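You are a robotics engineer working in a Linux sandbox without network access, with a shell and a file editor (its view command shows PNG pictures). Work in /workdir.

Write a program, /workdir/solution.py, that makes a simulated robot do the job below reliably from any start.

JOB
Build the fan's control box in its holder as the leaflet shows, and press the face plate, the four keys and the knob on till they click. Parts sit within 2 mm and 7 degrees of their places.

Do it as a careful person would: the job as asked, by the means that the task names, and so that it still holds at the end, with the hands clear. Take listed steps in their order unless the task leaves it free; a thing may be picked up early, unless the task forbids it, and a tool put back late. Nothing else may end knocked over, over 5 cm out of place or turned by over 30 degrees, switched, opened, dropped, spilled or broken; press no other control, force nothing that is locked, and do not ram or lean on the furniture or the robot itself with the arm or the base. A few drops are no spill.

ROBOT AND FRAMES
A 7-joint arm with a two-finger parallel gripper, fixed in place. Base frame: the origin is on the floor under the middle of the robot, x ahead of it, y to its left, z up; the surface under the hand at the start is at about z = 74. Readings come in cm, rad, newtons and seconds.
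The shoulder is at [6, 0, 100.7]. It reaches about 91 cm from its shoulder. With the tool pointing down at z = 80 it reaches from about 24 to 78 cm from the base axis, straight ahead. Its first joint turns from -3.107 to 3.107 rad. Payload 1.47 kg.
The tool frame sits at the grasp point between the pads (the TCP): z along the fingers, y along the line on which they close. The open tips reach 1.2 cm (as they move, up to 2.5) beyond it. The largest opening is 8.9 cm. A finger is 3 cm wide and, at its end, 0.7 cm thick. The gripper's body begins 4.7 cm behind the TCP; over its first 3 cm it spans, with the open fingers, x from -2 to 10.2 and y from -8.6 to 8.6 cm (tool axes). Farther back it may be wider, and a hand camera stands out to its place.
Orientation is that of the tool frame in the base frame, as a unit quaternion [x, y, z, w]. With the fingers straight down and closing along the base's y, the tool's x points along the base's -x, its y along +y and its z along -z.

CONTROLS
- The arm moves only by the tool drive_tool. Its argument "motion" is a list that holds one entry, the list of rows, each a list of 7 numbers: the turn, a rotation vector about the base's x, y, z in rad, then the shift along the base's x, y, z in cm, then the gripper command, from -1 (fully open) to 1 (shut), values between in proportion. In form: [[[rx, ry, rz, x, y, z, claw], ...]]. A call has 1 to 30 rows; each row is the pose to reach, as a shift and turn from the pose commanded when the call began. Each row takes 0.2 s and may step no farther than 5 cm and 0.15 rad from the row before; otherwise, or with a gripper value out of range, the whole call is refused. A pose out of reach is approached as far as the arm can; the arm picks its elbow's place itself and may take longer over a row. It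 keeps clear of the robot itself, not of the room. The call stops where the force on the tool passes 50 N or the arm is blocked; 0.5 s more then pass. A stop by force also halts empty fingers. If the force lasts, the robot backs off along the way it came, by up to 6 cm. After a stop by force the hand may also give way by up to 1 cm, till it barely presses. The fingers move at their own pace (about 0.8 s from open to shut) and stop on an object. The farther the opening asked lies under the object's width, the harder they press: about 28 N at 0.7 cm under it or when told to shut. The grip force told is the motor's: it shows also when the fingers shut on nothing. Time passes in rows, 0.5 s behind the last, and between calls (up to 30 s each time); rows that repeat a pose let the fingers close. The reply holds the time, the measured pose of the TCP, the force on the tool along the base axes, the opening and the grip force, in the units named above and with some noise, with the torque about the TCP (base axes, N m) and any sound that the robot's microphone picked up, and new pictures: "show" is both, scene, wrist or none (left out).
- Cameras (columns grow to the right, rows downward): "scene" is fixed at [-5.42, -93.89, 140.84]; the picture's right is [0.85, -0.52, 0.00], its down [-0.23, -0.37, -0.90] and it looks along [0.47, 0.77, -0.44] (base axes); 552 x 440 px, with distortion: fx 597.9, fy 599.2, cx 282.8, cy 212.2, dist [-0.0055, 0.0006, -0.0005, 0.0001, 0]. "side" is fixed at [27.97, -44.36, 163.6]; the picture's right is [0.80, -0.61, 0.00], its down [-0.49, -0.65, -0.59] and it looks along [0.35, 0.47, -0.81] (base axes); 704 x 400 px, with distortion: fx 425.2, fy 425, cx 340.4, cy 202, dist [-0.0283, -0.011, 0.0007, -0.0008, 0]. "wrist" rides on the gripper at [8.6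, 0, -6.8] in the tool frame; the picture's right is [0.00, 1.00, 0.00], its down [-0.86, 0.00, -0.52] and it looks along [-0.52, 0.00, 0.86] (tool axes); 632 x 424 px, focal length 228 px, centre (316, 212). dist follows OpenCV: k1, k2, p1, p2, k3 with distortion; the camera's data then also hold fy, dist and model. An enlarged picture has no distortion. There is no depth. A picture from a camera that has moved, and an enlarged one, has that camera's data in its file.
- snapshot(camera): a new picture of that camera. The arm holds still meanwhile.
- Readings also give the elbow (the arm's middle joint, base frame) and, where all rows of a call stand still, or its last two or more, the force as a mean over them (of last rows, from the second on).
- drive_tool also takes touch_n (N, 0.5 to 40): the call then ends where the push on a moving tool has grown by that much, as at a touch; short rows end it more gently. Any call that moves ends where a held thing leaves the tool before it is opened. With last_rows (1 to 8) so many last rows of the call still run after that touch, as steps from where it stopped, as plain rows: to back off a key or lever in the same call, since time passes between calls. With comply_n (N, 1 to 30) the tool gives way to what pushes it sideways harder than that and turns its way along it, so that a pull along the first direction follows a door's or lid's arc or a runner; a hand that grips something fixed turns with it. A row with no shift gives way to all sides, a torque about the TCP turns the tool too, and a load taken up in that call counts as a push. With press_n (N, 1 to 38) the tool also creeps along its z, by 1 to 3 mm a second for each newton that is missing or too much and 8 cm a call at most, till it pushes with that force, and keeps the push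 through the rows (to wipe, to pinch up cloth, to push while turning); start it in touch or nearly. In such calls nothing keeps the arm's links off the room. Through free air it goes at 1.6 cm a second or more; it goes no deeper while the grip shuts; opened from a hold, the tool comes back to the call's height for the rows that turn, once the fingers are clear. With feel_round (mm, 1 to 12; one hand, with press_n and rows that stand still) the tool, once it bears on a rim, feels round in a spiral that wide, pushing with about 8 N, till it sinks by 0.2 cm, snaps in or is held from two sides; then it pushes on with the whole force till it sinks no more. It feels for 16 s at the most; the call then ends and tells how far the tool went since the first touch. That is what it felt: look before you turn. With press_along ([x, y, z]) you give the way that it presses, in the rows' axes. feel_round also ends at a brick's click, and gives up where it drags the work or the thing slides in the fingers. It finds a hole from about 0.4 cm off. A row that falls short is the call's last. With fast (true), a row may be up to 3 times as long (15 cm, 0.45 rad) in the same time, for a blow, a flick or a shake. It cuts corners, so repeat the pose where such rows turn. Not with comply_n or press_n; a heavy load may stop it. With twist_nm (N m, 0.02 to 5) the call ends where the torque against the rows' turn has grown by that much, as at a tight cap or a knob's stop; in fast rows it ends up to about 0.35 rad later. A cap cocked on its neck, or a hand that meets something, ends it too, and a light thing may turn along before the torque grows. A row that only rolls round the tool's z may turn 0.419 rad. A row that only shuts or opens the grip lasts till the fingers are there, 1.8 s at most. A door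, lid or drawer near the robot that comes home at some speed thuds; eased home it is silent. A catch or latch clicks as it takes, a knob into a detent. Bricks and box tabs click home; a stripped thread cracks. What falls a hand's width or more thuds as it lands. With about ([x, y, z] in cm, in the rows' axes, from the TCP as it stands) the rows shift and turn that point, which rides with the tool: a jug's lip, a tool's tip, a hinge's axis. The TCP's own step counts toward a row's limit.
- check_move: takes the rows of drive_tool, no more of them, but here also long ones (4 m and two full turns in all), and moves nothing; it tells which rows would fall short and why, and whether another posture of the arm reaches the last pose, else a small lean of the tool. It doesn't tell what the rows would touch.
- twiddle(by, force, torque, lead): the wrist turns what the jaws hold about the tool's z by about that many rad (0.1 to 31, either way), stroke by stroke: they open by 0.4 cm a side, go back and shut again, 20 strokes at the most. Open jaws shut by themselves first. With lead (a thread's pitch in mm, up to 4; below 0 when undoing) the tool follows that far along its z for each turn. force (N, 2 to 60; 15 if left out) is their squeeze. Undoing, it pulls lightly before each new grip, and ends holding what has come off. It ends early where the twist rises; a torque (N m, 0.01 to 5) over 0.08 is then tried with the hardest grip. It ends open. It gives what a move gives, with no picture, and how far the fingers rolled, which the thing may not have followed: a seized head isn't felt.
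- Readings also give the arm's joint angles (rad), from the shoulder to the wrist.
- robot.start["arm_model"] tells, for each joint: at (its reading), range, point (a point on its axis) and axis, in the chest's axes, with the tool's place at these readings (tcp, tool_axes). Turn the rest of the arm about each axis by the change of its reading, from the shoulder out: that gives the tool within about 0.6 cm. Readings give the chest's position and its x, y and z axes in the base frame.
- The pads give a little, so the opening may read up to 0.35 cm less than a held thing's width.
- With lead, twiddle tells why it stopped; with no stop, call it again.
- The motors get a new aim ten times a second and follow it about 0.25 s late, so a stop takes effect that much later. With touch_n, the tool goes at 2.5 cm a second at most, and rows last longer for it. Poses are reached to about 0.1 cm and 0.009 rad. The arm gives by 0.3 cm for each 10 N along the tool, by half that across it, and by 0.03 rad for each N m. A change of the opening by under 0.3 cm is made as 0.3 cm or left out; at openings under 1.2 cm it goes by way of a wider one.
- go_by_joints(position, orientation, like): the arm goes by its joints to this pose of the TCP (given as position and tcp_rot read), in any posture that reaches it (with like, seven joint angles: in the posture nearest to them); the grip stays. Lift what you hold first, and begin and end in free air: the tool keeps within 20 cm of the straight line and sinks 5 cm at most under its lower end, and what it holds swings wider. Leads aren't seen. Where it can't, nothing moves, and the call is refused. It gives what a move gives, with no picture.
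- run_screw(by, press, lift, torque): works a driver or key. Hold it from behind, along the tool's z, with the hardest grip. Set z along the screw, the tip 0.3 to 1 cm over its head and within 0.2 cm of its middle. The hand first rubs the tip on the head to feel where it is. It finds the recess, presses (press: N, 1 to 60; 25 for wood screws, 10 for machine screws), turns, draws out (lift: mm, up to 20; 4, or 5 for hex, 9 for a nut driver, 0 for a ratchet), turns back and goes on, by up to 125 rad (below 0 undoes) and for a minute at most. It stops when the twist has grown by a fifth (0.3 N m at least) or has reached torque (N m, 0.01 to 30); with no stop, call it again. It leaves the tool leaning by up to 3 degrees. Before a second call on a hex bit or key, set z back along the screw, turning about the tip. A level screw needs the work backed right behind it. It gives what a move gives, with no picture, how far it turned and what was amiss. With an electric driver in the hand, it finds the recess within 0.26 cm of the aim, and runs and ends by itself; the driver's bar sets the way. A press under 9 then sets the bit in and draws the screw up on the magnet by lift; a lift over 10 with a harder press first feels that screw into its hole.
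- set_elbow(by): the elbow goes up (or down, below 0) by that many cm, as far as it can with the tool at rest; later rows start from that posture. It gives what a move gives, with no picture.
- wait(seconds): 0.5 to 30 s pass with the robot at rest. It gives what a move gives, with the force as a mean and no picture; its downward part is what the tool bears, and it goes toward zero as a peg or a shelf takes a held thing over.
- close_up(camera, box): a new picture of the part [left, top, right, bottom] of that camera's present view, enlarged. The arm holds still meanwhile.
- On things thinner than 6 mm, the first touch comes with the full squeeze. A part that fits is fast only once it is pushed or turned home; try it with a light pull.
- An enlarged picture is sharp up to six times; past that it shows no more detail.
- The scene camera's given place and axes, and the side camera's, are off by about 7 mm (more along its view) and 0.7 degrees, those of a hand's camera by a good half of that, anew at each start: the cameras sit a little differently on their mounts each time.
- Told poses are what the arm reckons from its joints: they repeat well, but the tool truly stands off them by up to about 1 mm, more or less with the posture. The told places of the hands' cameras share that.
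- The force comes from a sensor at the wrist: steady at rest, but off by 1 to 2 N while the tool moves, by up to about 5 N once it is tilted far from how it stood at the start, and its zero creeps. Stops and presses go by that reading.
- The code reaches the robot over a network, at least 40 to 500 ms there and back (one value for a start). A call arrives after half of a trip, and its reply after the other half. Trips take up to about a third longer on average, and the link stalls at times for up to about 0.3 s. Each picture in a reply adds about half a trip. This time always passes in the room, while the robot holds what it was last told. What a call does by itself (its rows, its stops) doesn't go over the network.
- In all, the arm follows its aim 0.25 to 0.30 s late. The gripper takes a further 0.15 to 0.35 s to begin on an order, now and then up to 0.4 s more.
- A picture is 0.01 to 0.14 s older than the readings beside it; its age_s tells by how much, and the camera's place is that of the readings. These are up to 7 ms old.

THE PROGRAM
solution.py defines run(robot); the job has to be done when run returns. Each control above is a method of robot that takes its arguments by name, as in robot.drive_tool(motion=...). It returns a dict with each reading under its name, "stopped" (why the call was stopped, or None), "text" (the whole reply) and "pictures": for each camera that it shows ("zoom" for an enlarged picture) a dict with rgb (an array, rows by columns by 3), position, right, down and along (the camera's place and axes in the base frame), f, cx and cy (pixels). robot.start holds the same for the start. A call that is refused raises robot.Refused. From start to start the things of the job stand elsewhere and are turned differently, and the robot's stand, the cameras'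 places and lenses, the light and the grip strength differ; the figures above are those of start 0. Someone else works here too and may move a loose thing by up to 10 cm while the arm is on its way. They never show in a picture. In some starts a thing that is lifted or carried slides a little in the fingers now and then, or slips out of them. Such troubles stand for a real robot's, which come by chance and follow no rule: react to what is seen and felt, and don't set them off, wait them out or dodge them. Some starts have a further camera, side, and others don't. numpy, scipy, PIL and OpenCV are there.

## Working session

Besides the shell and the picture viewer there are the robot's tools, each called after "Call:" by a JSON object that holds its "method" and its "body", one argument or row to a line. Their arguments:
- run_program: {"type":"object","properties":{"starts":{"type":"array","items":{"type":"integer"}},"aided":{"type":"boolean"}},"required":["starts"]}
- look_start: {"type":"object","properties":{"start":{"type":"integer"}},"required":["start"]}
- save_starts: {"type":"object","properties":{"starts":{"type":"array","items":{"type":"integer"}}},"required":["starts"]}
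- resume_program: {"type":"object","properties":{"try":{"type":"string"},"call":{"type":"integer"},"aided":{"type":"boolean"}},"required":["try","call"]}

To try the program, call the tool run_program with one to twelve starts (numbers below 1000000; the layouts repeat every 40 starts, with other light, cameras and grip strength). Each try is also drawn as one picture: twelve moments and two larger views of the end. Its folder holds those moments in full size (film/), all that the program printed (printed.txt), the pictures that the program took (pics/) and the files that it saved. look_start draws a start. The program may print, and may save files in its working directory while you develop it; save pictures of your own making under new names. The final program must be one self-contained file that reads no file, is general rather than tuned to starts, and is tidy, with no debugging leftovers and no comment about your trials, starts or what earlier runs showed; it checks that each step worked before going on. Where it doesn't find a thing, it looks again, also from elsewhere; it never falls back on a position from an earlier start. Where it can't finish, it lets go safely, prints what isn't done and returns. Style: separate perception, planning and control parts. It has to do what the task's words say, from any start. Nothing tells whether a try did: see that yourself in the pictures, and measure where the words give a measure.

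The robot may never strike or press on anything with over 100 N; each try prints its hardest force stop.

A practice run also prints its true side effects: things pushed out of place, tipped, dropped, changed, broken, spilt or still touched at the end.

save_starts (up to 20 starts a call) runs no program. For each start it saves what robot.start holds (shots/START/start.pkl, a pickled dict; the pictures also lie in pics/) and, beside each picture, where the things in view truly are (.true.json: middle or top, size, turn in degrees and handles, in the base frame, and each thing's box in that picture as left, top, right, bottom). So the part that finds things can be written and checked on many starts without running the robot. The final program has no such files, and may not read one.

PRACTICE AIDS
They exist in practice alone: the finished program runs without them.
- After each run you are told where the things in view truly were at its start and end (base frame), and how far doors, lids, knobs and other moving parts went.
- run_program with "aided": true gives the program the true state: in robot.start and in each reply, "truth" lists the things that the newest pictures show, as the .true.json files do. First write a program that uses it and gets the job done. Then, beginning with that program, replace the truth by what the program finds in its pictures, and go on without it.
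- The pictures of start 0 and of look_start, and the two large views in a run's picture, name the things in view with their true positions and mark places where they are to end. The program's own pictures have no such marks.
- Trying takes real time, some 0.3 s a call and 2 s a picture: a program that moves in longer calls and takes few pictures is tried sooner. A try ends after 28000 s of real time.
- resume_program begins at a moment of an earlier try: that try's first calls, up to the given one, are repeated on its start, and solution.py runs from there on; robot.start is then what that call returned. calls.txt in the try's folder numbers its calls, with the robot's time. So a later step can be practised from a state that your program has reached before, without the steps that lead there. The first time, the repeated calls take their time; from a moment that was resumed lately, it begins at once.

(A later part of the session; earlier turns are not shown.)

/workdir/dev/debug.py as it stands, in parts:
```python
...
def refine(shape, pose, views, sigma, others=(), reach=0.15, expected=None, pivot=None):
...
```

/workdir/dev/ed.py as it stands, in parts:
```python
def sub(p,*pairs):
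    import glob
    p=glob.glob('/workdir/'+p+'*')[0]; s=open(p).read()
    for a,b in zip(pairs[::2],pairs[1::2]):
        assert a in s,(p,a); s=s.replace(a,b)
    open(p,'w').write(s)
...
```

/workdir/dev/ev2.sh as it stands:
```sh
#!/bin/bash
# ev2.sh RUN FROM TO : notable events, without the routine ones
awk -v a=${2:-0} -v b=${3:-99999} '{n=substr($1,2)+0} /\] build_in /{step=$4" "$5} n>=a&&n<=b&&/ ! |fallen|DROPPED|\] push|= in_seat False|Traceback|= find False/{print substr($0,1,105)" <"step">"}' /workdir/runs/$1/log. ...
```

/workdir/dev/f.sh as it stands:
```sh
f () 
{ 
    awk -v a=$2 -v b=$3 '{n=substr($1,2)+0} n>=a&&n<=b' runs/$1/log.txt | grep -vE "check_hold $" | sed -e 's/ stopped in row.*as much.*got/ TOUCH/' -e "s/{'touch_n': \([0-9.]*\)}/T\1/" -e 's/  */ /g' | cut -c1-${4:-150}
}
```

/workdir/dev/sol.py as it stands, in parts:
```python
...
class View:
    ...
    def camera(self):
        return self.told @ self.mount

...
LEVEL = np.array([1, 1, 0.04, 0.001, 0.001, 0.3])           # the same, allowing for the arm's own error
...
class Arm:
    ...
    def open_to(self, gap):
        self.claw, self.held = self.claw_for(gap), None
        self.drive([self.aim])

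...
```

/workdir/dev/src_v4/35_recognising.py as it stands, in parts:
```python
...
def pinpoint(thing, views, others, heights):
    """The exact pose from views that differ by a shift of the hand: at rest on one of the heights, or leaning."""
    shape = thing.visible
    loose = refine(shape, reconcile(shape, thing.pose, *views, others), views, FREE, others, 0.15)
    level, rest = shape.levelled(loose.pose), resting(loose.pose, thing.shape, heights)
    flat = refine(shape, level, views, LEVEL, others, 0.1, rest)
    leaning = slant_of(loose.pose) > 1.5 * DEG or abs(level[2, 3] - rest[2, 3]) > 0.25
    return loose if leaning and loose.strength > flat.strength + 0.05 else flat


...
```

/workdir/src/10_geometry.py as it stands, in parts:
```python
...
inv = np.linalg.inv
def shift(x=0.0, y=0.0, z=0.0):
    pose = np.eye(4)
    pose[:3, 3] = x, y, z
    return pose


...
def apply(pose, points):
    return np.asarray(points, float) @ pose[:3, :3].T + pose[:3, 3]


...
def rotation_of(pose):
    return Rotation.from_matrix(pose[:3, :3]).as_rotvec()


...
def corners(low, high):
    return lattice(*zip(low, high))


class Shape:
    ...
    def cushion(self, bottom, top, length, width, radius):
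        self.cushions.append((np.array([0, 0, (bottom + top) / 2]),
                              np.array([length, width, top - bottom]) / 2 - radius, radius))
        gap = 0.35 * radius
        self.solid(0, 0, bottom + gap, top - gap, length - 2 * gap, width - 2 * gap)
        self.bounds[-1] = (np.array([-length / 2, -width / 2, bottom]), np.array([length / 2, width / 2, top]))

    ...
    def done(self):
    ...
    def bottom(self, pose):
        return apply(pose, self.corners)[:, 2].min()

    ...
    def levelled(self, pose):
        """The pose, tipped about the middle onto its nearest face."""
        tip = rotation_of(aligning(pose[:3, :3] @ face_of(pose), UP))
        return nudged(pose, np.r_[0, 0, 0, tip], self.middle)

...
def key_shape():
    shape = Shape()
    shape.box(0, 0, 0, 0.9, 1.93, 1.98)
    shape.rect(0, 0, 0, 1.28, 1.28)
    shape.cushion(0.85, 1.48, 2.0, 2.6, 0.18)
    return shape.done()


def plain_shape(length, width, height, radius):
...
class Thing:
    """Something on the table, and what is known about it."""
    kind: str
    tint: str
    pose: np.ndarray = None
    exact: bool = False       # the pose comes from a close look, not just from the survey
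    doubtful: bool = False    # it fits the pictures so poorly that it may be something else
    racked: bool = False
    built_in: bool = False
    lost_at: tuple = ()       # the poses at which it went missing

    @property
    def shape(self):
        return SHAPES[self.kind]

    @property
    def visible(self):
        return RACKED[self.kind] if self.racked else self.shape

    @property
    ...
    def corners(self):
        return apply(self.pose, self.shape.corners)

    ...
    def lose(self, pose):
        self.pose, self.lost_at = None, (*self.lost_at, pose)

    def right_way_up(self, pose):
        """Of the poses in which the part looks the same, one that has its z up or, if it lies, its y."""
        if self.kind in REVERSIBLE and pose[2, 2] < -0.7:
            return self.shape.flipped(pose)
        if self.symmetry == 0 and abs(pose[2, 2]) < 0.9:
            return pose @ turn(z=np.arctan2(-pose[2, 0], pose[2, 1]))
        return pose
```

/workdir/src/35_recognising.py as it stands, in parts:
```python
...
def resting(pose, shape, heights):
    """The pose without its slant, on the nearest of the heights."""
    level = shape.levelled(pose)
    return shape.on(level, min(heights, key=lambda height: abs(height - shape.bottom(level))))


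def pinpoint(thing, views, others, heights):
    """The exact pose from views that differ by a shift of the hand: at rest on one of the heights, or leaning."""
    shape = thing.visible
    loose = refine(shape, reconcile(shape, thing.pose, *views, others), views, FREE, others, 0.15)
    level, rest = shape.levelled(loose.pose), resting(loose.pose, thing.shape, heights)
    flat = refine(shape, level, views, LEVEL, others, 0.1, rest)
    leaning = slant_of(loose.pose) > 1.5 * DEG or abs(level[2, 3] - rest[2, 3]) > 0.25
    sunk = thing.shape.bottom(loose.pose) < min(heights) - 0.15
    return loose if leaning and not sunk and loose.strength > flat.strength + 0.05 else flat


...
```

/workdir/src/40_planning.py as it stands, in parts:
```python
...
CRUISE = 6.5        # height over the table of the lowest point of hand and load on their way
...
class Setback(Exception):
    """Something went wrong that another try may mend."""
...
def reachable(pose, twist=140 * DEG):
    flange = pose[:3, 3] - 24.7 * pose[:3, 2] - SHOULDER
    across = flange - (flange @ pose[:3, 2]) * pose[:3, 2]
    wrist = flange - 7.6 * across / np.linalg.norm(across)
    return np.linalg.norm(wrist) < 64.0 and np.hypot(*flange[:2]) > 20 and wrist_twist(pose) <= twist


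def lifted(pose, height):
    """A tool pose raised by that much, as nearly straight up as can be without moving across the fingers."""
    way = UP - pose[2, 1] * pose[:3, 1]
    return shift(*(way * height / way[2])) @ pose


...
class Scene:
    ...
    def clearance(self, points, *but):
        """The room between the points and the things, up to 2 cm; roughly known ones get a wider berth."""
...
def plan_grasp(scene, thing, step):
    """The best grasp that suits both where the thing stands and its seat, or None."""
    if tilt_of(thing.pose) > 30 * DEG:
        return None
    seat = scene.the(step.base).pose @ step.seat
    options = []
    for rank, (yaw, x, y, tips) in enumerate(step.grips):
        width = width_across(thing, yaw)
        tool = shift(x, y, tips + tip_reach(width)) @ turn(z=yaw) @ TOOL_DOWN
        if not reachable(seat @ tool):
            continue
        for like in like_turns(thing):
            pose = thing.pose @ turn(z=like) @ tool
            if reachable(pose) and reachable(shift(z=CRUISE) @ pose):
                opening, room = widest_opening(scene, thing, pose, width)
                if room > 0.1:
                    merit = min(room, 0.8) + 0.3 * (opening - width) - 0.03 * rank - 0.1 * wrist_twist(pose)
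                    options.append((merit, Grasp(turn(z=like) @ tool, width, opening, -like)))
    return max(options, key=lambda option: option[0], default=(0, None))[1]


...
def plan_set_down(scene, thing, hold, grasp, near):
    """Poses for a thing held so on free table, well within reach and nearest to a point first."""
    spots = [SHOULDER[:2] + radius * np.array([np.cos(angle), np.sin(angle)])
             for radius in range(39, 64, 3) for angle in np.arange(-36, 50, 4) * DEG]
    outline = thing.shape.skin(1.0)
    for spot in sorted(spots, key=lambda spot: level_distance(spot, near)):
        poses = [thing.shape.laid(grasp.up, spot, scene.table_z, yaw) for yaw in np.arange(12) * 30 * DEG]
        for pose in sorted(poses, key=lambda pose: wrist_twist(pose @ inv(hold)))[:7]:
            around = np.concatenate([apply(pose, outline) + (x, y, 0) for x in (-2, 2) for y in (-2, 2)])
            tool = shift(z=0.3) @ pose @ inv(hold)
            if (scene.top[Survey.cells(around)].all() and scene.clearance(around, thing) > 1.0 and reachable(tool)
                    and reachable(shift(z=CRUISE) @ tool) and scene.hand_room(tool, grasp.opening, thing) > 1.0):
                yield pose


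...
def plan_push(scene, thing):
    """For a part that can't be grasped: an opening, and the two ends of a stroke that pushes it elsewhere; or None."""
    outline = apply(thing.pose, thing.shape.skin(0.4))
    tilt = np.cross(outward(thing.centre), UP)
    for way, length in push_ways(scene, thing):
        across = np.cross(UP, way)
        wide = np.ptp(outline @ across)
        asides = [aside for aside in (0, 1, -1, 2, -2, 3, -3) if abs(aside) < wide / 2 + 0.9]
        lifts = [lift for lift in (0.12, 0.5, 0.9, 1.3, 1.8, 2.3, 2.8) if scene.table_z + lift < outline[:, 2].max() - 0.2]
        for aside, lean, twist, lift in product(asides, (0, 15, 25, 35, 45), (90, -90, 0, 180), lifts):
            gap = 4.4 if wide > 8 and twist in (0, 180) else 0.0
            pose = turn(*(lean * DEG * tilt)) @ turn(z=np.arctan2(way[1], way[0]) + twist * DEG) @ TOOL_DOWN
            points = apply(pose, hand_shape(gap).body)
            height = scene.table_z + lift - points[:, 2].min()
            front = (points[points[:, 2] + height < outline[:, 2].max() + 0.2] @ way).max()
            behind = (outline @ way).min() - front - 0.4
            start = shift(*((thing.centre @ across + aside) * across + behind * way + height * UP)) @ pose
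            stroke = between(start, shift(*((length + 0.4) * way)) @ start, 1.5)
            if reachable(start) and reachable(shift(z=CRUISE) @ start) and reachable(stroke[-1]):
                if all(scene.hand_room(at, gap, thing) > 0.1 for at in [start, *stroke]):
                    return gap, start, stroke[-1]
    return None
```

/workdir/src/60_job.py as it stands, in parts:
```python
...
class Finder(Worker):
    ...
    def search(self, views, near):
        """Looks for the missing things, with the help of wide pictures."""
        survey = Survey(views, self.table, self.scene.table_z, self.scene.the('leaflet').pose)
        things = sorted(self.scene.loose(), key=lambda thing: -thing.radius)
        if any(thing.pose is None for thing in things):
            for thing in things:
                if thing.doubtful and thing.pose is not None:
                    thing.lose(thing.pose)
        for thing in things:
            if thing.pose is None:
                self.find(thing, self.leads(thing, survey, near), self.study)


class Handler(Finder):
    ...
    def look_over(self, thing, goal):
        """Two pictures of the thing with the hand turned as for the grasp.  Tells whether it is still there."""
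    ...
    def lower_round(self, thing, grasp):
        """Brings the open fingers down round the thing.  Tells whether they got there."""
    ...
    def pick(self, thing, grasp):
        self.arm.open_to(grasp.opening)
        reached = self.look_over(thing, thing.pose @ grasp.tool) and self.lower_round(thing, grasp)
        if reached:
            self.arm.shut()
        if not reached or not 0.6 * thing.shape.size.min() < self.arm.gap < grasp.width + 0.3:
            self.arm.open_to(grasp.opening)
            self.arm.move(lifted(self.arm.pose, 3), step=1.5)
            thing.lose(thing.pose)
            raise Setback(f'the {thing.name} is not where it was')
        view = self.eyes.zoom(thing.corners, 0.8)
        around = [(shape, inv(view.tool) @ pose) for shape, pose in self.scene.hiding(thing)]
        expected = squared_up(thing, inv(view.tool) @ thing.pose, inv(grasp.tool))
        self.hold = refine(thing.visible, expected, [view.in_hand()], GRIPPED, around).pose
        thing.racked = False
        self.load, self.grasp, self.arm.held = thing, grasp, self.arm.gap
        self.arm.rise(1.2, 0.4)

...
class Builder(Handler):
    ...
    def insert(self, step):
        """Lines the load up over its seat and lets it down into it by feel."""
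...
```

```bash
cd /workdir; cat dev/ed.py; cat > /tmp/e1.py <<'EOF'
import sys; sys.path.insert(0,'dev')
from ed import sub
sub('src/10_geometry.py', '''    shape.cushion(0.85, 1.48, 2.0, 2.6, 0.18)
    return shape.done()
''', '''    shape.cushion(0.85, 1.48, 2.0, 2.6, 0.18)
    shape.done().corners = np.concatenate([corners(*bound) for bound in shape.bounds])
    return shape
''', '''    lost_at: tuple = ()       # the poses at which it went missing
''', '''    lost_at: tuple = ()       # the poses at which it went missing
    missed_with: tuple = ()   # the tool poses of the grasps that missed it
''', '''    def right_way_up(self, pose):
''', '''    def eludes(self, tool):
        """Whether grasps with about that pose of the tool have missed it more than once."""
        offs = [inv(tool) @ other for other in self.missed_with]
        return sum(np.linalg.norm([*off[:3, 3], *4 * rotation_of(off)]) < 1.0 for off in offs) > 1

    def right_way_up(self, pose):
''')
sub('src/35_recognising.py', '''    level, rest = shape.levelled(loose.pose), resting(loose.pose, thing.shape, heights)
''', '''    if (sunk := min(heights) - thing.shape.bottom(loose.pose)) > 0.15:
        ray = apply(loose.pose, shape.middle) - views[-1].camera[:3, 3]
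        loose = refine(shape, shift(*(sunk * ray / ray[2])) @ loose.pose, views, LEVEL, others, 0.1)
    level, rest = shape.levelled(loose.pose), resting(loose.pose, thing.shape, heights)
''', '''    sunk = thing.shape.bottom(loose.pose) < min(heights) - 0.15
    return loose if leaning and not sunk and loose.strength > flat.strength + 0.05 else flat
''', '''    return loose if leaning and loose.strength > flat.strength + 0.05 else flat
''')
sub('src/40_planning.py', '''            if reachable(pose) and reachable(shift(z=CRUISE) @ pose):
                opening, room''', '''            if approachable(pose) and not thing.eludes(pose):
                opening, room''', '''        if reachable(pose) and reachable(shift(z=CRUISE) @ pose):
            grasp.opening''', '''        if approachable(pose) and not thing.eludes(pose):
            grasp.opening''', '''scene.clearance(around, thing) > 1.0 and reachable(tool)
                    and reachable(shift(z=CRUISE) @ tool) and scene''', '''scene.clearance(around, thing) > 1.0
                    and approachable(tool) and scene''', '''if reachable(start) and reachable(shift(z=CRUISE) @ start) and reachable(stroke[-1]):''', '''if approachable(start) and reachable(stroke[-1]):''',
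'''def lifted(pose, height):
''', '''def approachable(pose):
    """Whether the tool can come down to a pose from where it travels."""
    return reachable(pose) and reachable(shift(z=CRUISE) @ pose)


def lifted(pose, height):
''')
sub('src/60_job.py', '''        self.arm.open_to(grasp.opening)
        reached = self.look_over(thing, thing.pose @ grasp.tool) and self.lower_round(thing, grasp)
''', '''        self.arm.open_to(grasp.opening)
        goal = thing.pose @ grasp.tool
        reached = self.look_over(thing, goal) and self.lower_round(thing, grasp)
''', '''            thing.lose(thing.pose)
            raise Setback(f'the {thing.name} is not where it was')
''', '''            thing.lose(thing.pose)
            thing.missed_with += (goal,)
            raise Setback(f'the {thing.name} is not where it was')
''')
EOF
python3 /tmp/e1.py; cat dev/drops.sh dev/build.sh; cat dev/debug.py; cat /tmp/reg.txt
```

```text
def sub(p,*pairs):
    import glob
    p=glob.glob('/workdir/'+p+'*')[0]; s=open(p).read()
    for a,b in zip(pairs[::2],pairs[1::2]):
        assert a in s,(p,a); s=s.replace(a,b)
    open(p,'w').write(s)
def cut(p,a,b,new):
    import glob
    p=glob.glob('/workdir/'+p+'*')[0]; s=open(p).read(); i=s.index(a); j=s.index(b,i) if b else len(s)
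    open(p,'w').write(s[:i]+new+s[j:])
#!/bin/bash
cd /workdir; dev/build.sh dbg; echo "DROPS = ${1:-dict(case=.3,stem=.25,bar=.5,contact=.6,rail=1,timer=.5,lamp=.5,plate=.4,key=.3,knob=.5)}" >> solution.py; tail -1 solution.py
#!/bin/bash
# build.sh [dbg [STOP_AFTER|- [state.pkl]]]
cd /workdir; cat src/*.py > dev/sol.py; cp dev/sol.py solution.py
if [ "$1" == dbg ]; then cat dev/debug.py >> solution.py
  if [ -n "$2" ] && [ "$2" != - ]; then echo "STOP_AFTER = $2" >> solution.py; fi
  if [ -n "$3" ]; then python3 -c "
import sys,zlib,base64,pickle; b=open('$3','rb').read(); print('RESUME =',base64.b64encode(zlib.compress(b))); print('resume at call',pickle.loads(b)['call'],file=sys.stderr)" >> solution.py; fi
fi
python3 -m py_compile solution.py


# ---------------------------------------------------------------- development hooks
import os, sys, time, traceback, pickle, base64, zlib
_LOG = open('log.txt', 'w')
_N = dict(call=0, pic=0)
def L(*a):
    print(f'[{_N["call"]}]', *a, file=_LOG); _LOG.flush()
def P(p):
    if abs(p[2, 2]) < 0.75 or p[2, 2] < 0: return f'({p[0,3]:.2f},{p[1,3]:.2f},{p[2,3]:.2f}| up{np.round(p[2,:3], 2)} z{np.round(p[:3,2], 2)})'
    r = rotation_of(p @ turn(z=-yaw_of(p))) / DEG
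    return f'({p[0,3]:.3f},{p[1,3]:.3f},{p[2,3]:.3f}|{yaw_of(p)/DEG:.2f}' + (f' t{r[0]:.1f},{r[1]:.1f})' if np.abs(r).max() > .05 else ')')
def PH(p):
    return P(TOOL_DOWN @ p)
def _kind(shape):
    return next((k for k, s in [*SHAPES.items(), *RACKED.items()] if s is shape), 'hand')
class _Proxy:
    def __init__(s, r): s._r = r; s.start = r.start; s.Refused = r.Refused
    def __getattr__(s, n):
        f = getattr(s._r, n)
        def g(**k):
            _N['call'] += 1
            r = f(**k)
            _N['truth'] = r.get('truth') or _N.get('truth')
            if n in ('close_up', 'snapshot') and r.get('truth') and _N.get('job') and _N['job'].load:
                j = _N['job']; T = r['truth']; T = T['things'] if isinstance(T, dict) else T
                want = apply(j.arm.pose @ j.hold, j.load.shape.middle)
                t = min(T, key=lambda t: np.linalg.norm(np.array(t['centre']) - want), default=None)
                if t and np.linalg.norm(np.array(t['centre']) - want) < 2 and j.load.kind in t['name']:
                    L('   TRUTH', t['name'], 'off(tool)', np.round(j.arm.pose[:3, :3].T @ (np.array(t['centre']) - want), 2), 'yaw', t['yaw'], 'tilt', t['tilt'])
            if n == 'go_by_joints': L('   UNWOUND', r['joint angles'])
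            if n == 'drive_tool':
                if 'out of reach' in r['text']: L('   SHORT', r['joint angles'], [l for l in r['text'].splitlines() if 'out of reach' in l][0][:200])
                if r['stopped'] and 'touch' not in r['stopped'] and 'as much' not in r['stopped']: L('   STOP', r['text'][:900].replace('\n', ' | '))
                o = {a: b for a, b in k.items() if a != 'motion'}
                t = r['text']
                snd = [l for l in t.split('\n') if any(w in l.lower() for w in ('sound', 'click', 'thud', 'heard', 'micro'))]
                if o or r['stopped'] or snd or len(k['motion'][0]) <= 3:
                    L('   drive', len(k['motion'][0]), o or '', r['position'], r['tcp_rot'] if len(k['motion'][0]) == 3 else '', 'F', r['force'], 'gap', r['finger_gap'], (r['stopped'] or '')[:200], *snd)
            return r
        return g
_vi = View.__init__
def _vinit(s, picture, tool, gap, mount):
    _vi(s, picture, tool, gap, mount); s.id = _N['call']; s.gap = gap; s.tool0 = tool
View.__init__ = _vinit
_FITS = []
_refine = refine
def refine(shape, pose, views, sigma, others=(), reach=0.15, expected=None, pivot=None):
    fit = _refine(shape, pose, views, sigma, others, reach, expected, pivot)
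    hand = views[0].tool is not views[0].tool0
    _FITS.append(dict(n=len(_FITS), kind=_kind(shape), start=pose, pose=fit.pose, views=[(v.id, v.tool0, v.gap, v.mount) for v in views], hand=hand,
                      sigma=sigma, others=[(_kind(a), b) for a, b in others], reach=reach, expected=expected, support=fit.support, strength=fit.strength,
                      caller=sys._getframe(1).f_code.co_name))
    if _FITS[-1]['caller'] not in ('recognise', 'recognise_fallen', '<genexpr>', '<listcomp>', 'sight_holder', 'fingers'):
        L(f'  fit#{len(_FITS)-1} {_FITS[-1]["caller"]} {_kind(shape)} v{[v.id for v in views]}', (PH if hand else P)(fit.pose), f's{fit.support:.2f}/{fit.strength:.2f}')
    return fit
_recognise = recognise
def recognise(thing, *a, **k):
    fit = _recognise(thing, *a, **k)
    if fit is None: L('  recognise None', f'last #{len(_FITS)-1}'); return
    n = next(f['n'] for f in _FITS[::-1] if f['pose'] is fit.pose)
    L(f'  fit#{n} recognise {thing.name}', P(fit.pose), f's{fit.support:.2f}/{fit.strength:.2f}')
    return fit
_fallen = recognise_fallen
def recognise_fallen(thing, outlines, scene):
    fit = _fallen(thing, outlines, scene)
    if fit is None: L('  fallen None', [v.id for v in outlines.views]); return
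    _FITS.append(dict(_FITS[-1], n=len(_FITS), pose=fit.pose, views=[(v.id, v.tool0, v.gap, v.mount) for v in outlines.views], others=[(_kind(a), b) for a, b in scene.hiding(replace(thing, pose=fit.pose), thing)]))
    c = apply(fit.pose, thing.shape.middle); T = _N.get('truth') or []; T = T['things'] if isinstance(T, dict) else T
    t = min((t for t in T if thing.kind in t['name']), key=lambda t: np.linalg.norm(np.array(t['centre']) - c), default=None)
    L(f'  fit#{len(_FITS)-1} fallen {thing.name} c{np.round(c, 1)} up{np.round(fit.pose[2, :3], 2)} s{fit.strength:.2f}', t and f"true{np.round(np.array(t['centre']) - c, 1)} tilt {t['tilt']}")
    return fit
import random
_drive = Arm.drive
def _dropping(arm, poses, **options):
    if not arm.held or _N.get('drop') is None or options: return _drive(arm, poses, **options)
    if _N['drop'] >= len(poses) - 1:
        _N['drop'] -= len(poses); return _drive(arm, poses, **options)
    k, _N['drop'] = max(_N['drop'], 0), None
    rows = [[*rotation_of(p @ inv(arm.aim)), *(p[:3, 3] - arm.aim[:3, 3]), arm.claw if i < k else arm.claw_for(arm.held + 0.9)] for i, p in enumerate(poses[:k + 4])]
    arm.held = None; arm.take(arm.robot.drive_tool(motion=[np.array(rows).tolist()])); L('   DROPPED', k, arm.reply['position'])
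    raise Slipped('dropped on purpose')
Arm.drive = _dropping
_insert = Builder.insert
def insert(job, step):
    _N['drop'] = None
    if random.random() < globals().get('DROPS', {}).get(step.kind, 0) and _key(step) not in _N.setdefault('dropped', []):
        _N['drop'] = random.choice([0, 1, 2, 3, 4, 5, 6, 8, 10, 13, 16]); _N['dropped'].append(_key(step))
    return _insert(job, step)
Builder.insert = insert
_follow = follow_slide
def follow_slide(shape, hold, *a):
    r = _follow(shape, hold, *a)
    if r is not hold: L('   SLIDE', _kind(shape), np.round(apply(r, shape.middle) - apply(hold, shape.middle), 2), np.round(rotation_of(r @ inv(hold))[1] / DEG, 1))
    return r
_riv = rivet_evidence
def rivet_evidence(thing, view, others):
    r = _riv(thing, view, others); L('   RIVETS', thing.kind, view.id, np.round(thing.pose[2, :3], 1), round(r, 2)); return r
_sits = sits_at
def sits_at(thing, *a):
    r = _sits(thing, *a); L('   SEAT', thing.kind, r, np.round((_FITS[-1]['start'] - thing.pose)[:3, 3], 2), round(_FITS[-1]['support'], 2)); return r
def _show(a):
    if isinstance(a, (Thing,)): return a.name
    if isinstance(a, Step): return f'{a.tint} {a.kind} x{a.seat[0,3]}'
    if isinstance(a, Fit): return f'fit#{next(f["n"] for f in _FITS[::-1] if f["pose"] is a.pose)} {P(a.pose)} s{a.support:.2f}/{a.strength:.2f}'
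    if isinstance(a, Grasp): return f'grasp{P(a.tool @ inv(TOOL_DOWN))} w{a.width:.1f} o{a.opening:.1f}' + ('' if isinstance(a.up, tuple) else f' up{np.round(a.up, 1)} {a.flush}')
    if isinstance(a, np.ndarray) and a.shape == (4, 4): return P(a if a[2, 2] > 0 else a @ inv(TOOL_DOWN))
    if isinstance(a, (int, float, str, bool, np.bool_, type(None))): return str(a)
    return ''
def _wrap(cls, name):
    f = getattr(cls, name)
    def g(s, *a, **k):
        L(name, *map(_show, a)); _N['job'] = s
        try:
            r = f(s, *a, **k)
        except Exception as e:
            L(' !', name, type(e).__name__, e)
            if name == 'build_in' and isinstance(e, Stuck) and a[0].kind not in ('case', 'plate'):
                print('SKIP', a[0].kind, e)
                if s.load: s.set_down(s.arm.pose[:3, 3])
                _save(s, _STEPS.index(_key(a[0])) + 1)
                return
            raise
        if r is not None: L(' =', name, _show(r))
        if name == 'calibrate': L('mount', np.round(s.eyes.mount[:3, 3], 3), np.round(rotation_of(s.eyes.mount), 4), 'table', s.scene.table_z)
        if name in ('build_in', 'take_stock'): _save(s, name == 'build_in' and _STEPS.index(_key(a[0])) + 1 or 0)
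        return r
    setattr(cls, name, g)
def _key(step): return (step.kind, step.tint, round(step.seat[0, 3], 2))
_STEPS = [_key(s) for s in leaflet_steps()]
def _save(job, k):
    st = dict(k=k, call=_N['call'], mount=job.eyes.mount, table=job.table, z=job.scene.table_z, claw=job.arm.claw, top=job.scene.top.astype(bool),
              things=[dict(t.__dict__) for t in job.scene.things])
    pickle.dump(st, open(f'state{k:02d}.pkl', 'wb')); L('STATE', k, 'call', _N['call'], 'cpu', round(time.process_time()), 't', job.arm.reply['time'], 'MB', __import__('resource').getrusage(0).ru_maxrss // 1024)
    if k == globals().get('STOP_AFTER'): raise KeyboardInterrupt
_QUIET = ('__init__', 'travel', 'follow_route', 'seat', 'sight', 'check_hold', 'locate_base', 'look_at', 'advance', 'release', 'leads', 'views_round')
for _c in (Worker, Finder, Handler, Builder):
    for _n in [n for n, f in vars(_c).items() if callable(f) and n not in _QUIET and not isinstance(f, staticmethod)]: _wrap(_c, _n)
_run = run
def run(robot):
    np.set_printoptions(suppress=True, linewidth=200)
    if globals().get('RESUME'):
        st = pickle.loads(zlib.decompress(base64.b64decode(RESUME))); _N['call'] = st['call']
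        if 'wrist' not in (robot.start.get('pictures') or {}):
            robot.start['pictures'] = robot.snapshot(camera='wrist')['pictures']; _N['call'] += 1
        def take_stock(job, parts):
            job.scene.top = st.get('top', np.ones((len(Survey.XS), len(Survey.YS))))
            job.eyes.mount, job.table, job.scene.table_z, job.arm.claw = st['mount'], st['table'], st['z'], st['claw']
            job.scene.things = [Thing(**t) for t in st['things']]
            if 'EXPERIMENT' in globals(): EXPERIMENT(job); raise KeyboardInterrupt
        Builder.take_stock = take_stock
        bi = Builder.build_in
        Builder.build_in = lambda job, step: bi(job, step) if _STEPS.index(_key(step)) >= st['k'] else None
    try:
        _run(_Proxy(robot))
    except KeyboardInterrupt:
        pass
    except Exception:
        L(traceback.format_exc()); print(traceback.format_exc()[-100:])
    pickle.dump(_FITS, open('fits.pkl', 'wb'))
```

```bash
cd /workdir; dev/drops.sh; dev/ev2.sh 030_start19 0 9999 | cut -c1-170 | head -90
```

```text
DROPS = dict(case=.3,stem=.25,bar=.5,contact=.6,rail=1,timer=.5,lamp=.5,plate=.4,key=.3,knob=.5)
[225] DROPPED 6 [53.85, 3.39, 84.74] <contact x0.6>
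[242] #300 contact c[59. -4.4 74.2] up[-0.02 0.99 0.1 ] s0.88 true[-0. 0. 0.] tilt 90 <contact x0.6>
[300] ! pick Setback the contact is not where it was <contact x-4.2>
[313] #403 contact c[59. -4.4 74.2] up[-0.04 -0.99 0.1 ] s0.93 true[-0. 0. 0.] tilt 90 <contact x-4.2>
[341] #517 contact c[51.1 -0. 75.1] up[-0. 0. 1.] s0.93 true[ 0. -0.1 -0. ] tilt 0 <contact x-4.2>
[353] DROPPED 6 [51.05, 12.3, 84.73] <contact x-4.2>
[366] #614 contact c[51.9 9.2 75.2] up[ 0. -0. 1.] s0.83 true[ 0. -0.1 0. ] tilt 0 <contact x-4.2>
[401] DROPPED 10 [66.23, -7.08, 84.77] <rail x-3.0>
[416] #708 rail c[ 68.1 -11. 74.1] up[ 0. -1. 0.] s0.34 true[ 0.9 -1.1 0.1] tilt 90 <rail x-3.0>
[422] #797 rail c[ 69. -12. 74.2] up[-0. -1. 0.] s0.77 true[ 0. -0.1 -0. ] tilt 90 <rail x-3.0>
[451] #883 rail c[65.4 -8.8 75.2] up[-0. 1. -0.] s0.27 true[-1.8 0.1 0.1] tilt 90 <rail x-3.0>
[451] ! set_down Setback the rail did not stay where it was put <rail x-3.0>
[470] #997 rail c[63.6 -8.7 75.3] up[-0. 1. 0.] s0.74 true[ 0. 0. -0.] tilt 90 <rail x-3.0>
[494] #1091 rail c[ 54.9 -12.9 75.5] up[-0.31 0.95 0.05] s0.84 true[-0. 0. 0.1] tilt 9 <rail x-3.0>
[522] #1188 rail c[ 55.3 -13.1 75.8] up[-0. 0.98 0.19] s0.36 true[ 1.1 -0.1 0. ] tilt 9 <rail x-3.0>
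[522] ! set_down Setback the rail did not stay where it was put <rail x-3.0>
[539] #1287 rail c[ 56.4 -13.2 75.8] up[ 0. -1. 0.] s0.81 true[ 0. -0. 0.] tilt 90 <rail x-3.0>
[567] #1366 rail c[ 55.4 -13.9 75.7] up[-0. -1. 0.] s0.38 true[0.4 0.1 0.1] tilt 90 <rail x-3.0>
[567] ! set_down Setback the rail did not stay where it was put <rail x-3.0>
[584] #1461 rail c[ 55.8 -13.8 75.8] up[ 0. -1. 0.] s0.76 true[-0. 0. 0.] tilt 90 <rail x-3.0>
[612] #1566 rail c[ 55.8 -13.4 75.7] up[-0. -1. -0.] s0.40 true[0.4 0.1 0.1] tilt 90 <rail x-3.0>
[612] ! set_down Setback the rail did not stay where it was put <rail x-3.0>
[629] #1650 rail c[ 56.2 -13.3 75.8] up[ 0. -1. 0.] s0.79 true[0. 0. 0.] tilt 90 <rail x-3.0>
[657] #1732 rail c[ 55.3 -13.5 75.7] up[-0. 1. 0.] s0.35 true[0.9 0.1 0.1] tilt 90 <rail x-3.0>
[657] ! set_down Setback the rail did not stay where it was put <rail x-3.0>
[674] #1836 rail c[ 56.2 -13.4 75.8] up[-0. 1. 0.] s0.77 true[-0. 0. 0.] tilt 90 <rail x-3.0>
[702] #1924 rail c[ 55.4 -14. 75.7] up[ 0. 1. -0.] s0.30 true[1.7 0.4 0.1] tilt 90 <rail x-3.0>
[702] ! set_down Setback the rail did not stay where it was put <rail x-3.0>
[719] #2028 rail c[ 57.1 -13.5 75.8] up[-0. -1. 0.] s0.77 true[ 0. -0.1 0. ] tilt 90 <rail x-3.0>
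[747] #2142 rail c[ 52.3 -13.1 78.3] up[ 1. -0. 0.] s0.84 true[ 0. -0. 0.1] tilt 90 <rail x-3.0>
[770] #2246 rail c[ 52.1 -13.2 75.1] up[-0. -0. 1.] s0.89 true[-0. -0. 0.] tilt 0 <rail x-3.0>
[1019] DROPPED 3 [45.55, 1.17, 83.46] <knob x5.8>
[1032] #2410 knob c[43. -2.1 76.1] up[-0. 1. 0.09] s0.35 None <knob x5.8>
[1038] #2519 knob c[42.8 -2.4 75.5] up[-0. 1. -0.] s0.61 None <knob x5.8>
```

```bash
cd /workdir; . dev/f.sh; f 030_start19 422 452 200; echo ....; f 030_start19 540 568 200; echo ....; f 030_start19 1038 1100 160 | head -50
```

```text
[422] fit#797 fallen rail c[ 69. -12. 74.2] up[-0. -1. 0.] s0.77 true[ 0. -0.1 -0. ] tilt 90
[422] = study 0.7701525719528703
[422] = find True
[422] rearrange rail yellow rail x-3.0
[422] pick rail grasp(1.48,-2.81,1.15| up[ 0. -1. 0.] z[ 0.5 -0.87 0. ]) w2.3 o3.0 up[1. 0. 0.] True
[423] drive 1 [64.17, -16.83, 86.9] F [-0.6, -1.2, -0.3] gap 3.01 
[423] look_over rail (68.087,-10.819,77.049|-53.11 t-24.0,-18.0)
[425] fit#798 look_over rail v[425] (69.89,-11.34,74.24| up[-0. -1. 0.] z[-0.8 -0.6 0. ]) s0.89/0.89
[427] drive 13 T5 [68.11, -10.79, 77.98] F [-0.4, -1.3, -0.1] gap 3.01 
[428] fit#799 pinpoint rail v[425, 428] (69.90,-11.36,74.21| up[-0. -1. 0.01] z[-0.8 -0.6 0.01]) s0.85/0.87
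[428] fit#800 pinpoint rail v[425, 428] (69.90,-11.36,74.21| up[-0. -1. 0.] z[-0.8 -0.6 0. ]) s0.88/0.89
[428] = look_over True
[428] lower_round rail grasp(1.48,-2.81,1.15| up[ 0. -1. 0.] z[ 0.5 -0.87 0. ]) w2.3 o3.0 up[1. 0. 0.] True
[429] drive 3 [68.08, -10.91, 77.98] [0.431, 0.863, -0.117, 0.235] F [-0.5, -1.4, -0.1] gap 3.01 
[430] drive 4 T3 [68.06, -10.86, 77.55] F [-0.5, -1.4, -0.2] gap 3.01 
[431] drive 14 T2 [68.11, -10.9, 76.92] F [-0.5, -1.4, 0.2] gap 3.01 TOUCH
[432] drive 3 [68.13, -10.87, 77.03] [0.432, 0.864, -0.116, 0.23] F [-0.4, -1.4, -0.2] gap 3.01 
[432] = lower_round True
[433] drive 1 [68.13, -10.87, 77.02] F [-0.1, -1.3, -0.1] gap 2.27 
[434] fit#801 pick rail v[434] (-0.15,1.15,-3.15| up[ 0.5 -0.87 0. ] z[-0. -1. 0.]) s0.77/0.77
[435] set_down 
[437] drive 3 [65.57, -8.75, 86.29] [0.866, 0.003, 0.5, 0.005] F [0.8, -2.2, -0.7] gap 2.27 
[438] drive 11 T5 [65.61, -8.78, 81.87] F [0.7, -2.1, -0.8] gap 2.27 
[439] TRUTH brass contact rail off(tool) [-0.03 0.02 -0. ] yaw 50.0 tilt 90
[439] fit#802 follow_slide rail v[439] (-0.07,1.13,-3.20| up[ 0.5 -0.87 0. ] z[-0. -1. 0.]) s0.84/0.84
[440] drive 3 [65.6, -8.77, 81.87] [0.866, 0.0, 0.501, 0.0] F [0.9, -2.1, -0.9] gap 2.27 
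[441] drive 26 T2 [65.58, -8.78, 79.86] F [0.5, -2.2, -0.1] gap 2.27 TOUCH
[442] drive 1 [65.57, -8.77, 79.86] F [0.7, -2.1, -0.4] gap 3.49 
[443] look_again rail
[443] study rail (68.40,-9.94,78.38| up[ 1. -0. 0.] z[0. 1. 0.])
[443] unwind
[445] UNWOUND [-0.119, -0.251, -0.023, 2.208, -0.009, 1.185, 0.003]
[451] fit#883 fallen rail c[65.4 -8.8 75.2] up[-0. 1. -0.] s0.27 true[-1.8 0.1 0.1] tilt 90
[451] = study 0.0
[451] = look_again 0.0
[451] ! set_down Setback the rail did not stay where it was put
[451] ! rearrange Setback the rail did not stay where it was put
[452] drive 1 [63.84, -13.86, 86.84] F [-0.4, -1.1, -0.6] gap 0.61 
....
[540] drive 1 [54.26, -17.6, 86.83] F [-0.4, -1.2, -0.8] gap 3.71 
[540] look_over rail (52.11,-13.16,78.26| up[-0.87 -0. 0.5 ] z[-0.87 0.01 0.5 ])
[542] fit#1288 look_over rail v[542] (56.45,-14.32,75.78| up[ 0. -1. 0.] z[0. 1. 0.]) s0.62/0.60
[542] unwind
[544] UNWOUND [-0.264, -0.255, -0.005, 2.211, 0.002, 1.182, 0.0]
[546] drive 10 T5 [52.15, -13.2, 79.25] F [0.8, -2.5, -0.7] gap 3.71 
[547] fit#1289 pinpoint rail v[542, 547] (56.54,-14.29,75.19| up[ 0.04 -0.99 0.11] z[0. 0.99 0.11]) s0.73/0.75
[547] fit#1290 pinpoint rail v[542, 547] (56.60,-14.26,74.58| up[ 0. -1. -0.] z[ 0. 1. -0.]) s0.49/0.46
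[547] = look_over True
[547] lower_round rail grasp(-4.28,-2.48,1.15| up[ 0. -1. 0.] z[-0.87 -0.5 0. ]) w2.3 o3.7 up[-1. -0. -0.] True
[549] drive 8 T3 [52.14, -13.37, 77.65] F [0.8, -2.5, -0.7] gap 3.71 
[549] = lower_round True
[550] drive 1 [52.16, -13.4, 77.55] F [0.8, -2.6, -0.6] gap 2.3 
[551] fit#1291 pick rail v[551] (-0.08,1.12,-4.93| up[-0.87 -0.5 0. ] z[ 0. -1. 0.]) s0.91/0.90
[552] set_down 
[554] drive 16 T5 [54.52, -13.16, 84.66] F [-1.2, -0.4, -0.9] gap 2.3 
[555] TRUTH brass contact rail off(tool) [ 0.23 0.03 -0.31] yaw 3.0 tilt 90
[555] fit#1292 follow_slide rail v[555] (-0.12,1.12,-4.92| up[-0.87 -0.49 0. ] z[ 0. -1. 0.]) s0.87/0.87
[556] drive 3 [54.52, -13.31, 84.67] [0.967, -0.001, -0.255, -0.002] F [-1.1, -0.5, -1.0] gap 2.3 
[557] drive 26 T2 [54.48, -13.27, 82.6] F [-1.1, -0.4, -0.2] gap 2.3 TOUCH
[558] drive 1 [54.48, -13.28, 82.6] F [-1.3, -0.5, -0.3] gap 3.49 
[559] look_again rail
[559] study rail (52.08,-14.38,78.38| up[-1. 0. 0.] z[0. 1. 0.])
[559] unwind
[561] UNWOUND [-0.248, -0.255, -0.017, 2.213, -0.002, 1.182, -0.002]
[567] fit#1366 fallen rail c[ 55.4 -13.9 75.7] up[-0. -1. 0.] s0.38 true[0.4 0.1 0.1] tilt 90
[567] = study 0.0
[567] = look_again 0.0
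[567] ! set_down Setback the rail did not stay where it was put
[567] ! rearrange Setback the rail did not stay where it was put
[568] drive 1 [46.89, -17.55, 86.83] F [-0.5, -1.6, -0.9] gap 0.58 
....
[1038] fit#2519 fallen knob c[42.8 -2.4 75.5] up[-0. 1. -0.] s0.61 None
[1038] = study 0.6112192756481695
[1038] study knob (60.75,-8.50,75.54| up[0. 1. 0.] z[ 1. -0. 0.])
[1040] = study 0.0
[1040] study knob (60.78,-24.94,75.54| up[0. 1. 0.] z[0.97 0.26 0. ])
[1042] = study 0.0
[1042] study knob (60.75,-15.50,75.54| up[0. 1. 0.] z[ 1. -0. 0.])
[1044] = study 0.0
[1044] study knob (58.50,1.00,75.54| up[0. 1. 0.] z[ 1. -0. 0.])
[1046] = study 0.0
[1046] study knob (59.81,17.22,75.54| up[0. 1. 0.] z[ 0.26 -0.97 0. ])
[1050] = study 0.0
[1050] study knob (60.00,11.25,75.54| up[0. 1. 0.] z[ 0. -1. 0.])
[1054] = study 0.0
[1054] = find True
[1054] rearrange knob black knob x5.8
[1054] pick knob grasp(0.000,1.213,3.016|-90.00 t-35.0,-0.0) w3.1 o4.5 up[0. 0. 1.] True
[1055] drive 1 [55.22, 15.24, 85.47] F [0.6, -1.3, -1.4] gap 4.45 
[1055] look_over knob (42.35,-0.18,76.75| up[-0.82 -0. 0.57] z[-0.18 0.8 0.57])
[1057] fit#2520 look_over knob v[1057] (43.04,-3.09,75.54| up[-0. 1. -0.] z[-0.22 0.97 -0. ]) s0.55/0.48
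[1059] drive 8 T5 [42.36, -0.09, 80.41] F [0.8, -1.4, -0.7] gap 4.45 
[1060] fit#2521 pinpoint knob v[1057, 1060] (43.03,-3.05,75.47| up[0. 1. 0.03] z[-0.22 0.97 0.03]) s0.60/0.55
[1060] fit#2522 pinpoint knob v[1057, 1060] (42.98,-3.10,75.53| up[0. 1. 0.] z[-0.22 0.98 0. ]) s0.56/0.49
[1060] = look_over True
[1060] lower_round knob grasp(0.000,1.213,3.016|-90.00 t-35.0,-0.0) w3.1 o4.5 up[0. 0. 1.] True
[1061] drive 3 [42.39, -0.14, 80.36] [0.699, -0.556, 0.352, 0.281] F [0.8, -1.6, -1.0] gap 4.45 
[1062] drive 13 T3 [42.36, -0.2, 77.3] F [0.9, -1.6, -0.8] gap 4.45 
[1063] drive 14 T2 [42.38, -0.17, 76.61] F [0.8, -1.7, -0.5] gap 4.45 TOUCH
[1064] drive 3 [42.37, -0.18, 76.73] [0.696, -0.559, 0.35, 0.283] F [0.8, -1.7, -0.7] gap 4.45 
[1064] = lower_round True
[1065] drive 1 [42.37, -0.18, 76.73] F [0.9, -1.8, -0.7] gap 3.17 
[1066] fit#2523 pick knob v[1066] (-0.757,-0.001,-3.116|90.03 t-0.0,35.0) s0.74/0.67
[1067] set_down 
[1069] drive 11 T5 [45.46, -3.71, 78.96] F [0.5, -0.8, -1.1] gap 3.17 
[1070] fit#2524 follow_slide knob v[1070] (-0.800,-0.006,-3.122|90.06 t-0.1,35.0) s0.65/0.62
[1071] drive 3 [45.47, -3.71, 78.97] [0.827, -0.477, -0.259, -0.148] F [0.4, -0.7, -1.2] gap 3.17 
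[1072] drive 26 T2 [45.53, -3.77, 77.14] F [0.6, -0.7, -1.0] gap 3.17 TOUCH
[1073] drive 1 [45.52, -3.77, 77.14] F [0.4, -0.7, -1.0] gap 4.35 
[1074] look_again knob
[1074] inspect knob (44.943,-2.754,73.986|-150.40)
[1076] fit#2525 recognise knob (44.965,-2.753,73.986|-150.55) s0.97/0.97
[1076] = inspect 0.9656370901193363
[1076] = look_again 0.9656370901193363
[1076] pick knob grasp(0.000,0.000,2.862|-30.00) w3.1 o4.5
[1077] drive 1 [37.88, -2.32, 85.46] F [0.9, -1.5, -1.2] gap 4.35 
[1077] look_over knob (44.965,-2.753,76.848|179.45)
[1079] fit#2526 look_over knob v[1079] (44.939,-2.789,73.986|-150.65) s0.93/0.89
[1081] drive 11 T5 [44.89, -2.73, 78.48] F [0.6, -1.1, -1.2] gap 4.35 
[1082] fit#2527 pinpoint knob v[1079, 1082] (44.935,-2.747,74.107|-150.73 t0.1,-0.3) s0.86/0.87
[1082] fit#2528 pinpoint knob v[1079, 1082] (44.928,-2.749,74.097|-150.70) s0.85/0.87
```

```bash
cd /workdir; sleep 420; cat /tmp/reg.txt; ps aux | grep treg | head -3; cat dev/treg.py
```

```text
agent     1425  0.0  0.0   4320  2660 ?        S    04:08   0:00 grep treg
"""treg.py RUNPREFIX... : rerun the general finder on all saved studies; prints those that differ from the old result/truth"""
from show import *
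import os,re,glob,multiprocessing as mp
cv2.setNumThreads(1)
np.set_printoptions(suppress=True,precision=2,linewidth=200)
def cases(d):
    F=pickle.load(open(d+'/fits.pkl','rb')); info={v[0]:v for f in F for v in f['views']}; k=None; out=[]
    for l in open(d+'/log.txt'):
        if m:=re.search(r'STATE (\d+)',l): k=int(m[1])
        if m:=re.search(r'\] study ([a-z ]+) \(',l): name=m[1]
        m=re.search(r'fit#(\d+) fallen ([a-z ]+) c\[(.*?)\] up\[(.*?)\] s([\d.]+)(?: true\[(.*?)\])?',l)
        if m and k is not None:
            c=np.array(m[3].split(),float); t=c+np.array(m[6].split(),float) if m[6] else None
            out.append((d,k,m[2],F[int(m[1])]['views'],c,np.array(m[4].split(),float),float(m[5]),t,m[1]))
    return out
def one(a):
    d,k,name,views,c,up,s,t,n=a; st=pickle.load(open(f'{d}/state{k:02d}.pkl','rb'))
    sc=Scene(st['z']); sc.things=[Thing(**t) for t in st['things']]
    V=[getview(d,*v) for v in views]
    ray=V[0].camera[:3,:3]@np.r_[(V[0].size/2-V[0].centre)/V[0].f,1]; spot=V[0].camera[:3,3]+ray*(st['z']+1.2-V[0].camera[2,3])/ray[2]
    cs=[x for x in sc.things if x.name==name and not x.built_in]
    if not cs: return
    thing=min(cs,key=lambda t: np.linalg.norm(t.centre-spot) if t.pose is not None else 0); thing.pose=None; thing.racked=False
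    for o in cs:
        if o.pose is not None and np.linalg.norm(o.centre-c)<1: o.pose=None
    maps=[evidence(v,thing,sc.standing(thing),st['table']) for v in V]
    o=Outlines(thing.shape,V,maps,spot,3.0,st['z']); fit=recognise_fallen(thing,o,sc)
    ok=fit and fit.strength>=.45 and colour_fits(thing,fit.pose,V[0],tints(V[0],st['table']))
    c2=apply(fit.pose,thing.shape.middle) if fit else np.zeros(3); up2=fit.pose[2,:3] if fit else np.zeros(3)
    same=ok and np.linalg.norm(c2-c)<.3 and (name in('stem','bar') or abs(up2[2]-up[2])<.3)
    if same and s>=.45 or not ok and s<.45 and (t is None or np.linalg.norm(t-spot)>3.5): return ''
    return f"{d.split('/')[-1]} #{n} v{views[0][0]} {name} old {c} up{up} s{s} | new {np.round(c2,1)} up{up2} s{fit.strength if fit else 0:.2f} ok={bool(ok)} | true {t}"
if __name__=='__main__':
    A=[c for p in sys.argv[1:] for d in sorted(glob.glob(f'/workdir/runs/{p}*')) for c in cases(d)]
    seen=[]; B=[]
    for a in A:
        if not any(a[0]==b[0] and a[2]==b[2] and np.linalg.norm(a[4]-b[4])<.3 for b in B): B.append(a)
    with mp.Pool(int(os.environ.get('J',4))) as p: R=p.map(one,B,1)
    print(len(B),'cases',sum(r=='' for r in R),'same'); print('\n'.join(r for r in R if r))
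```

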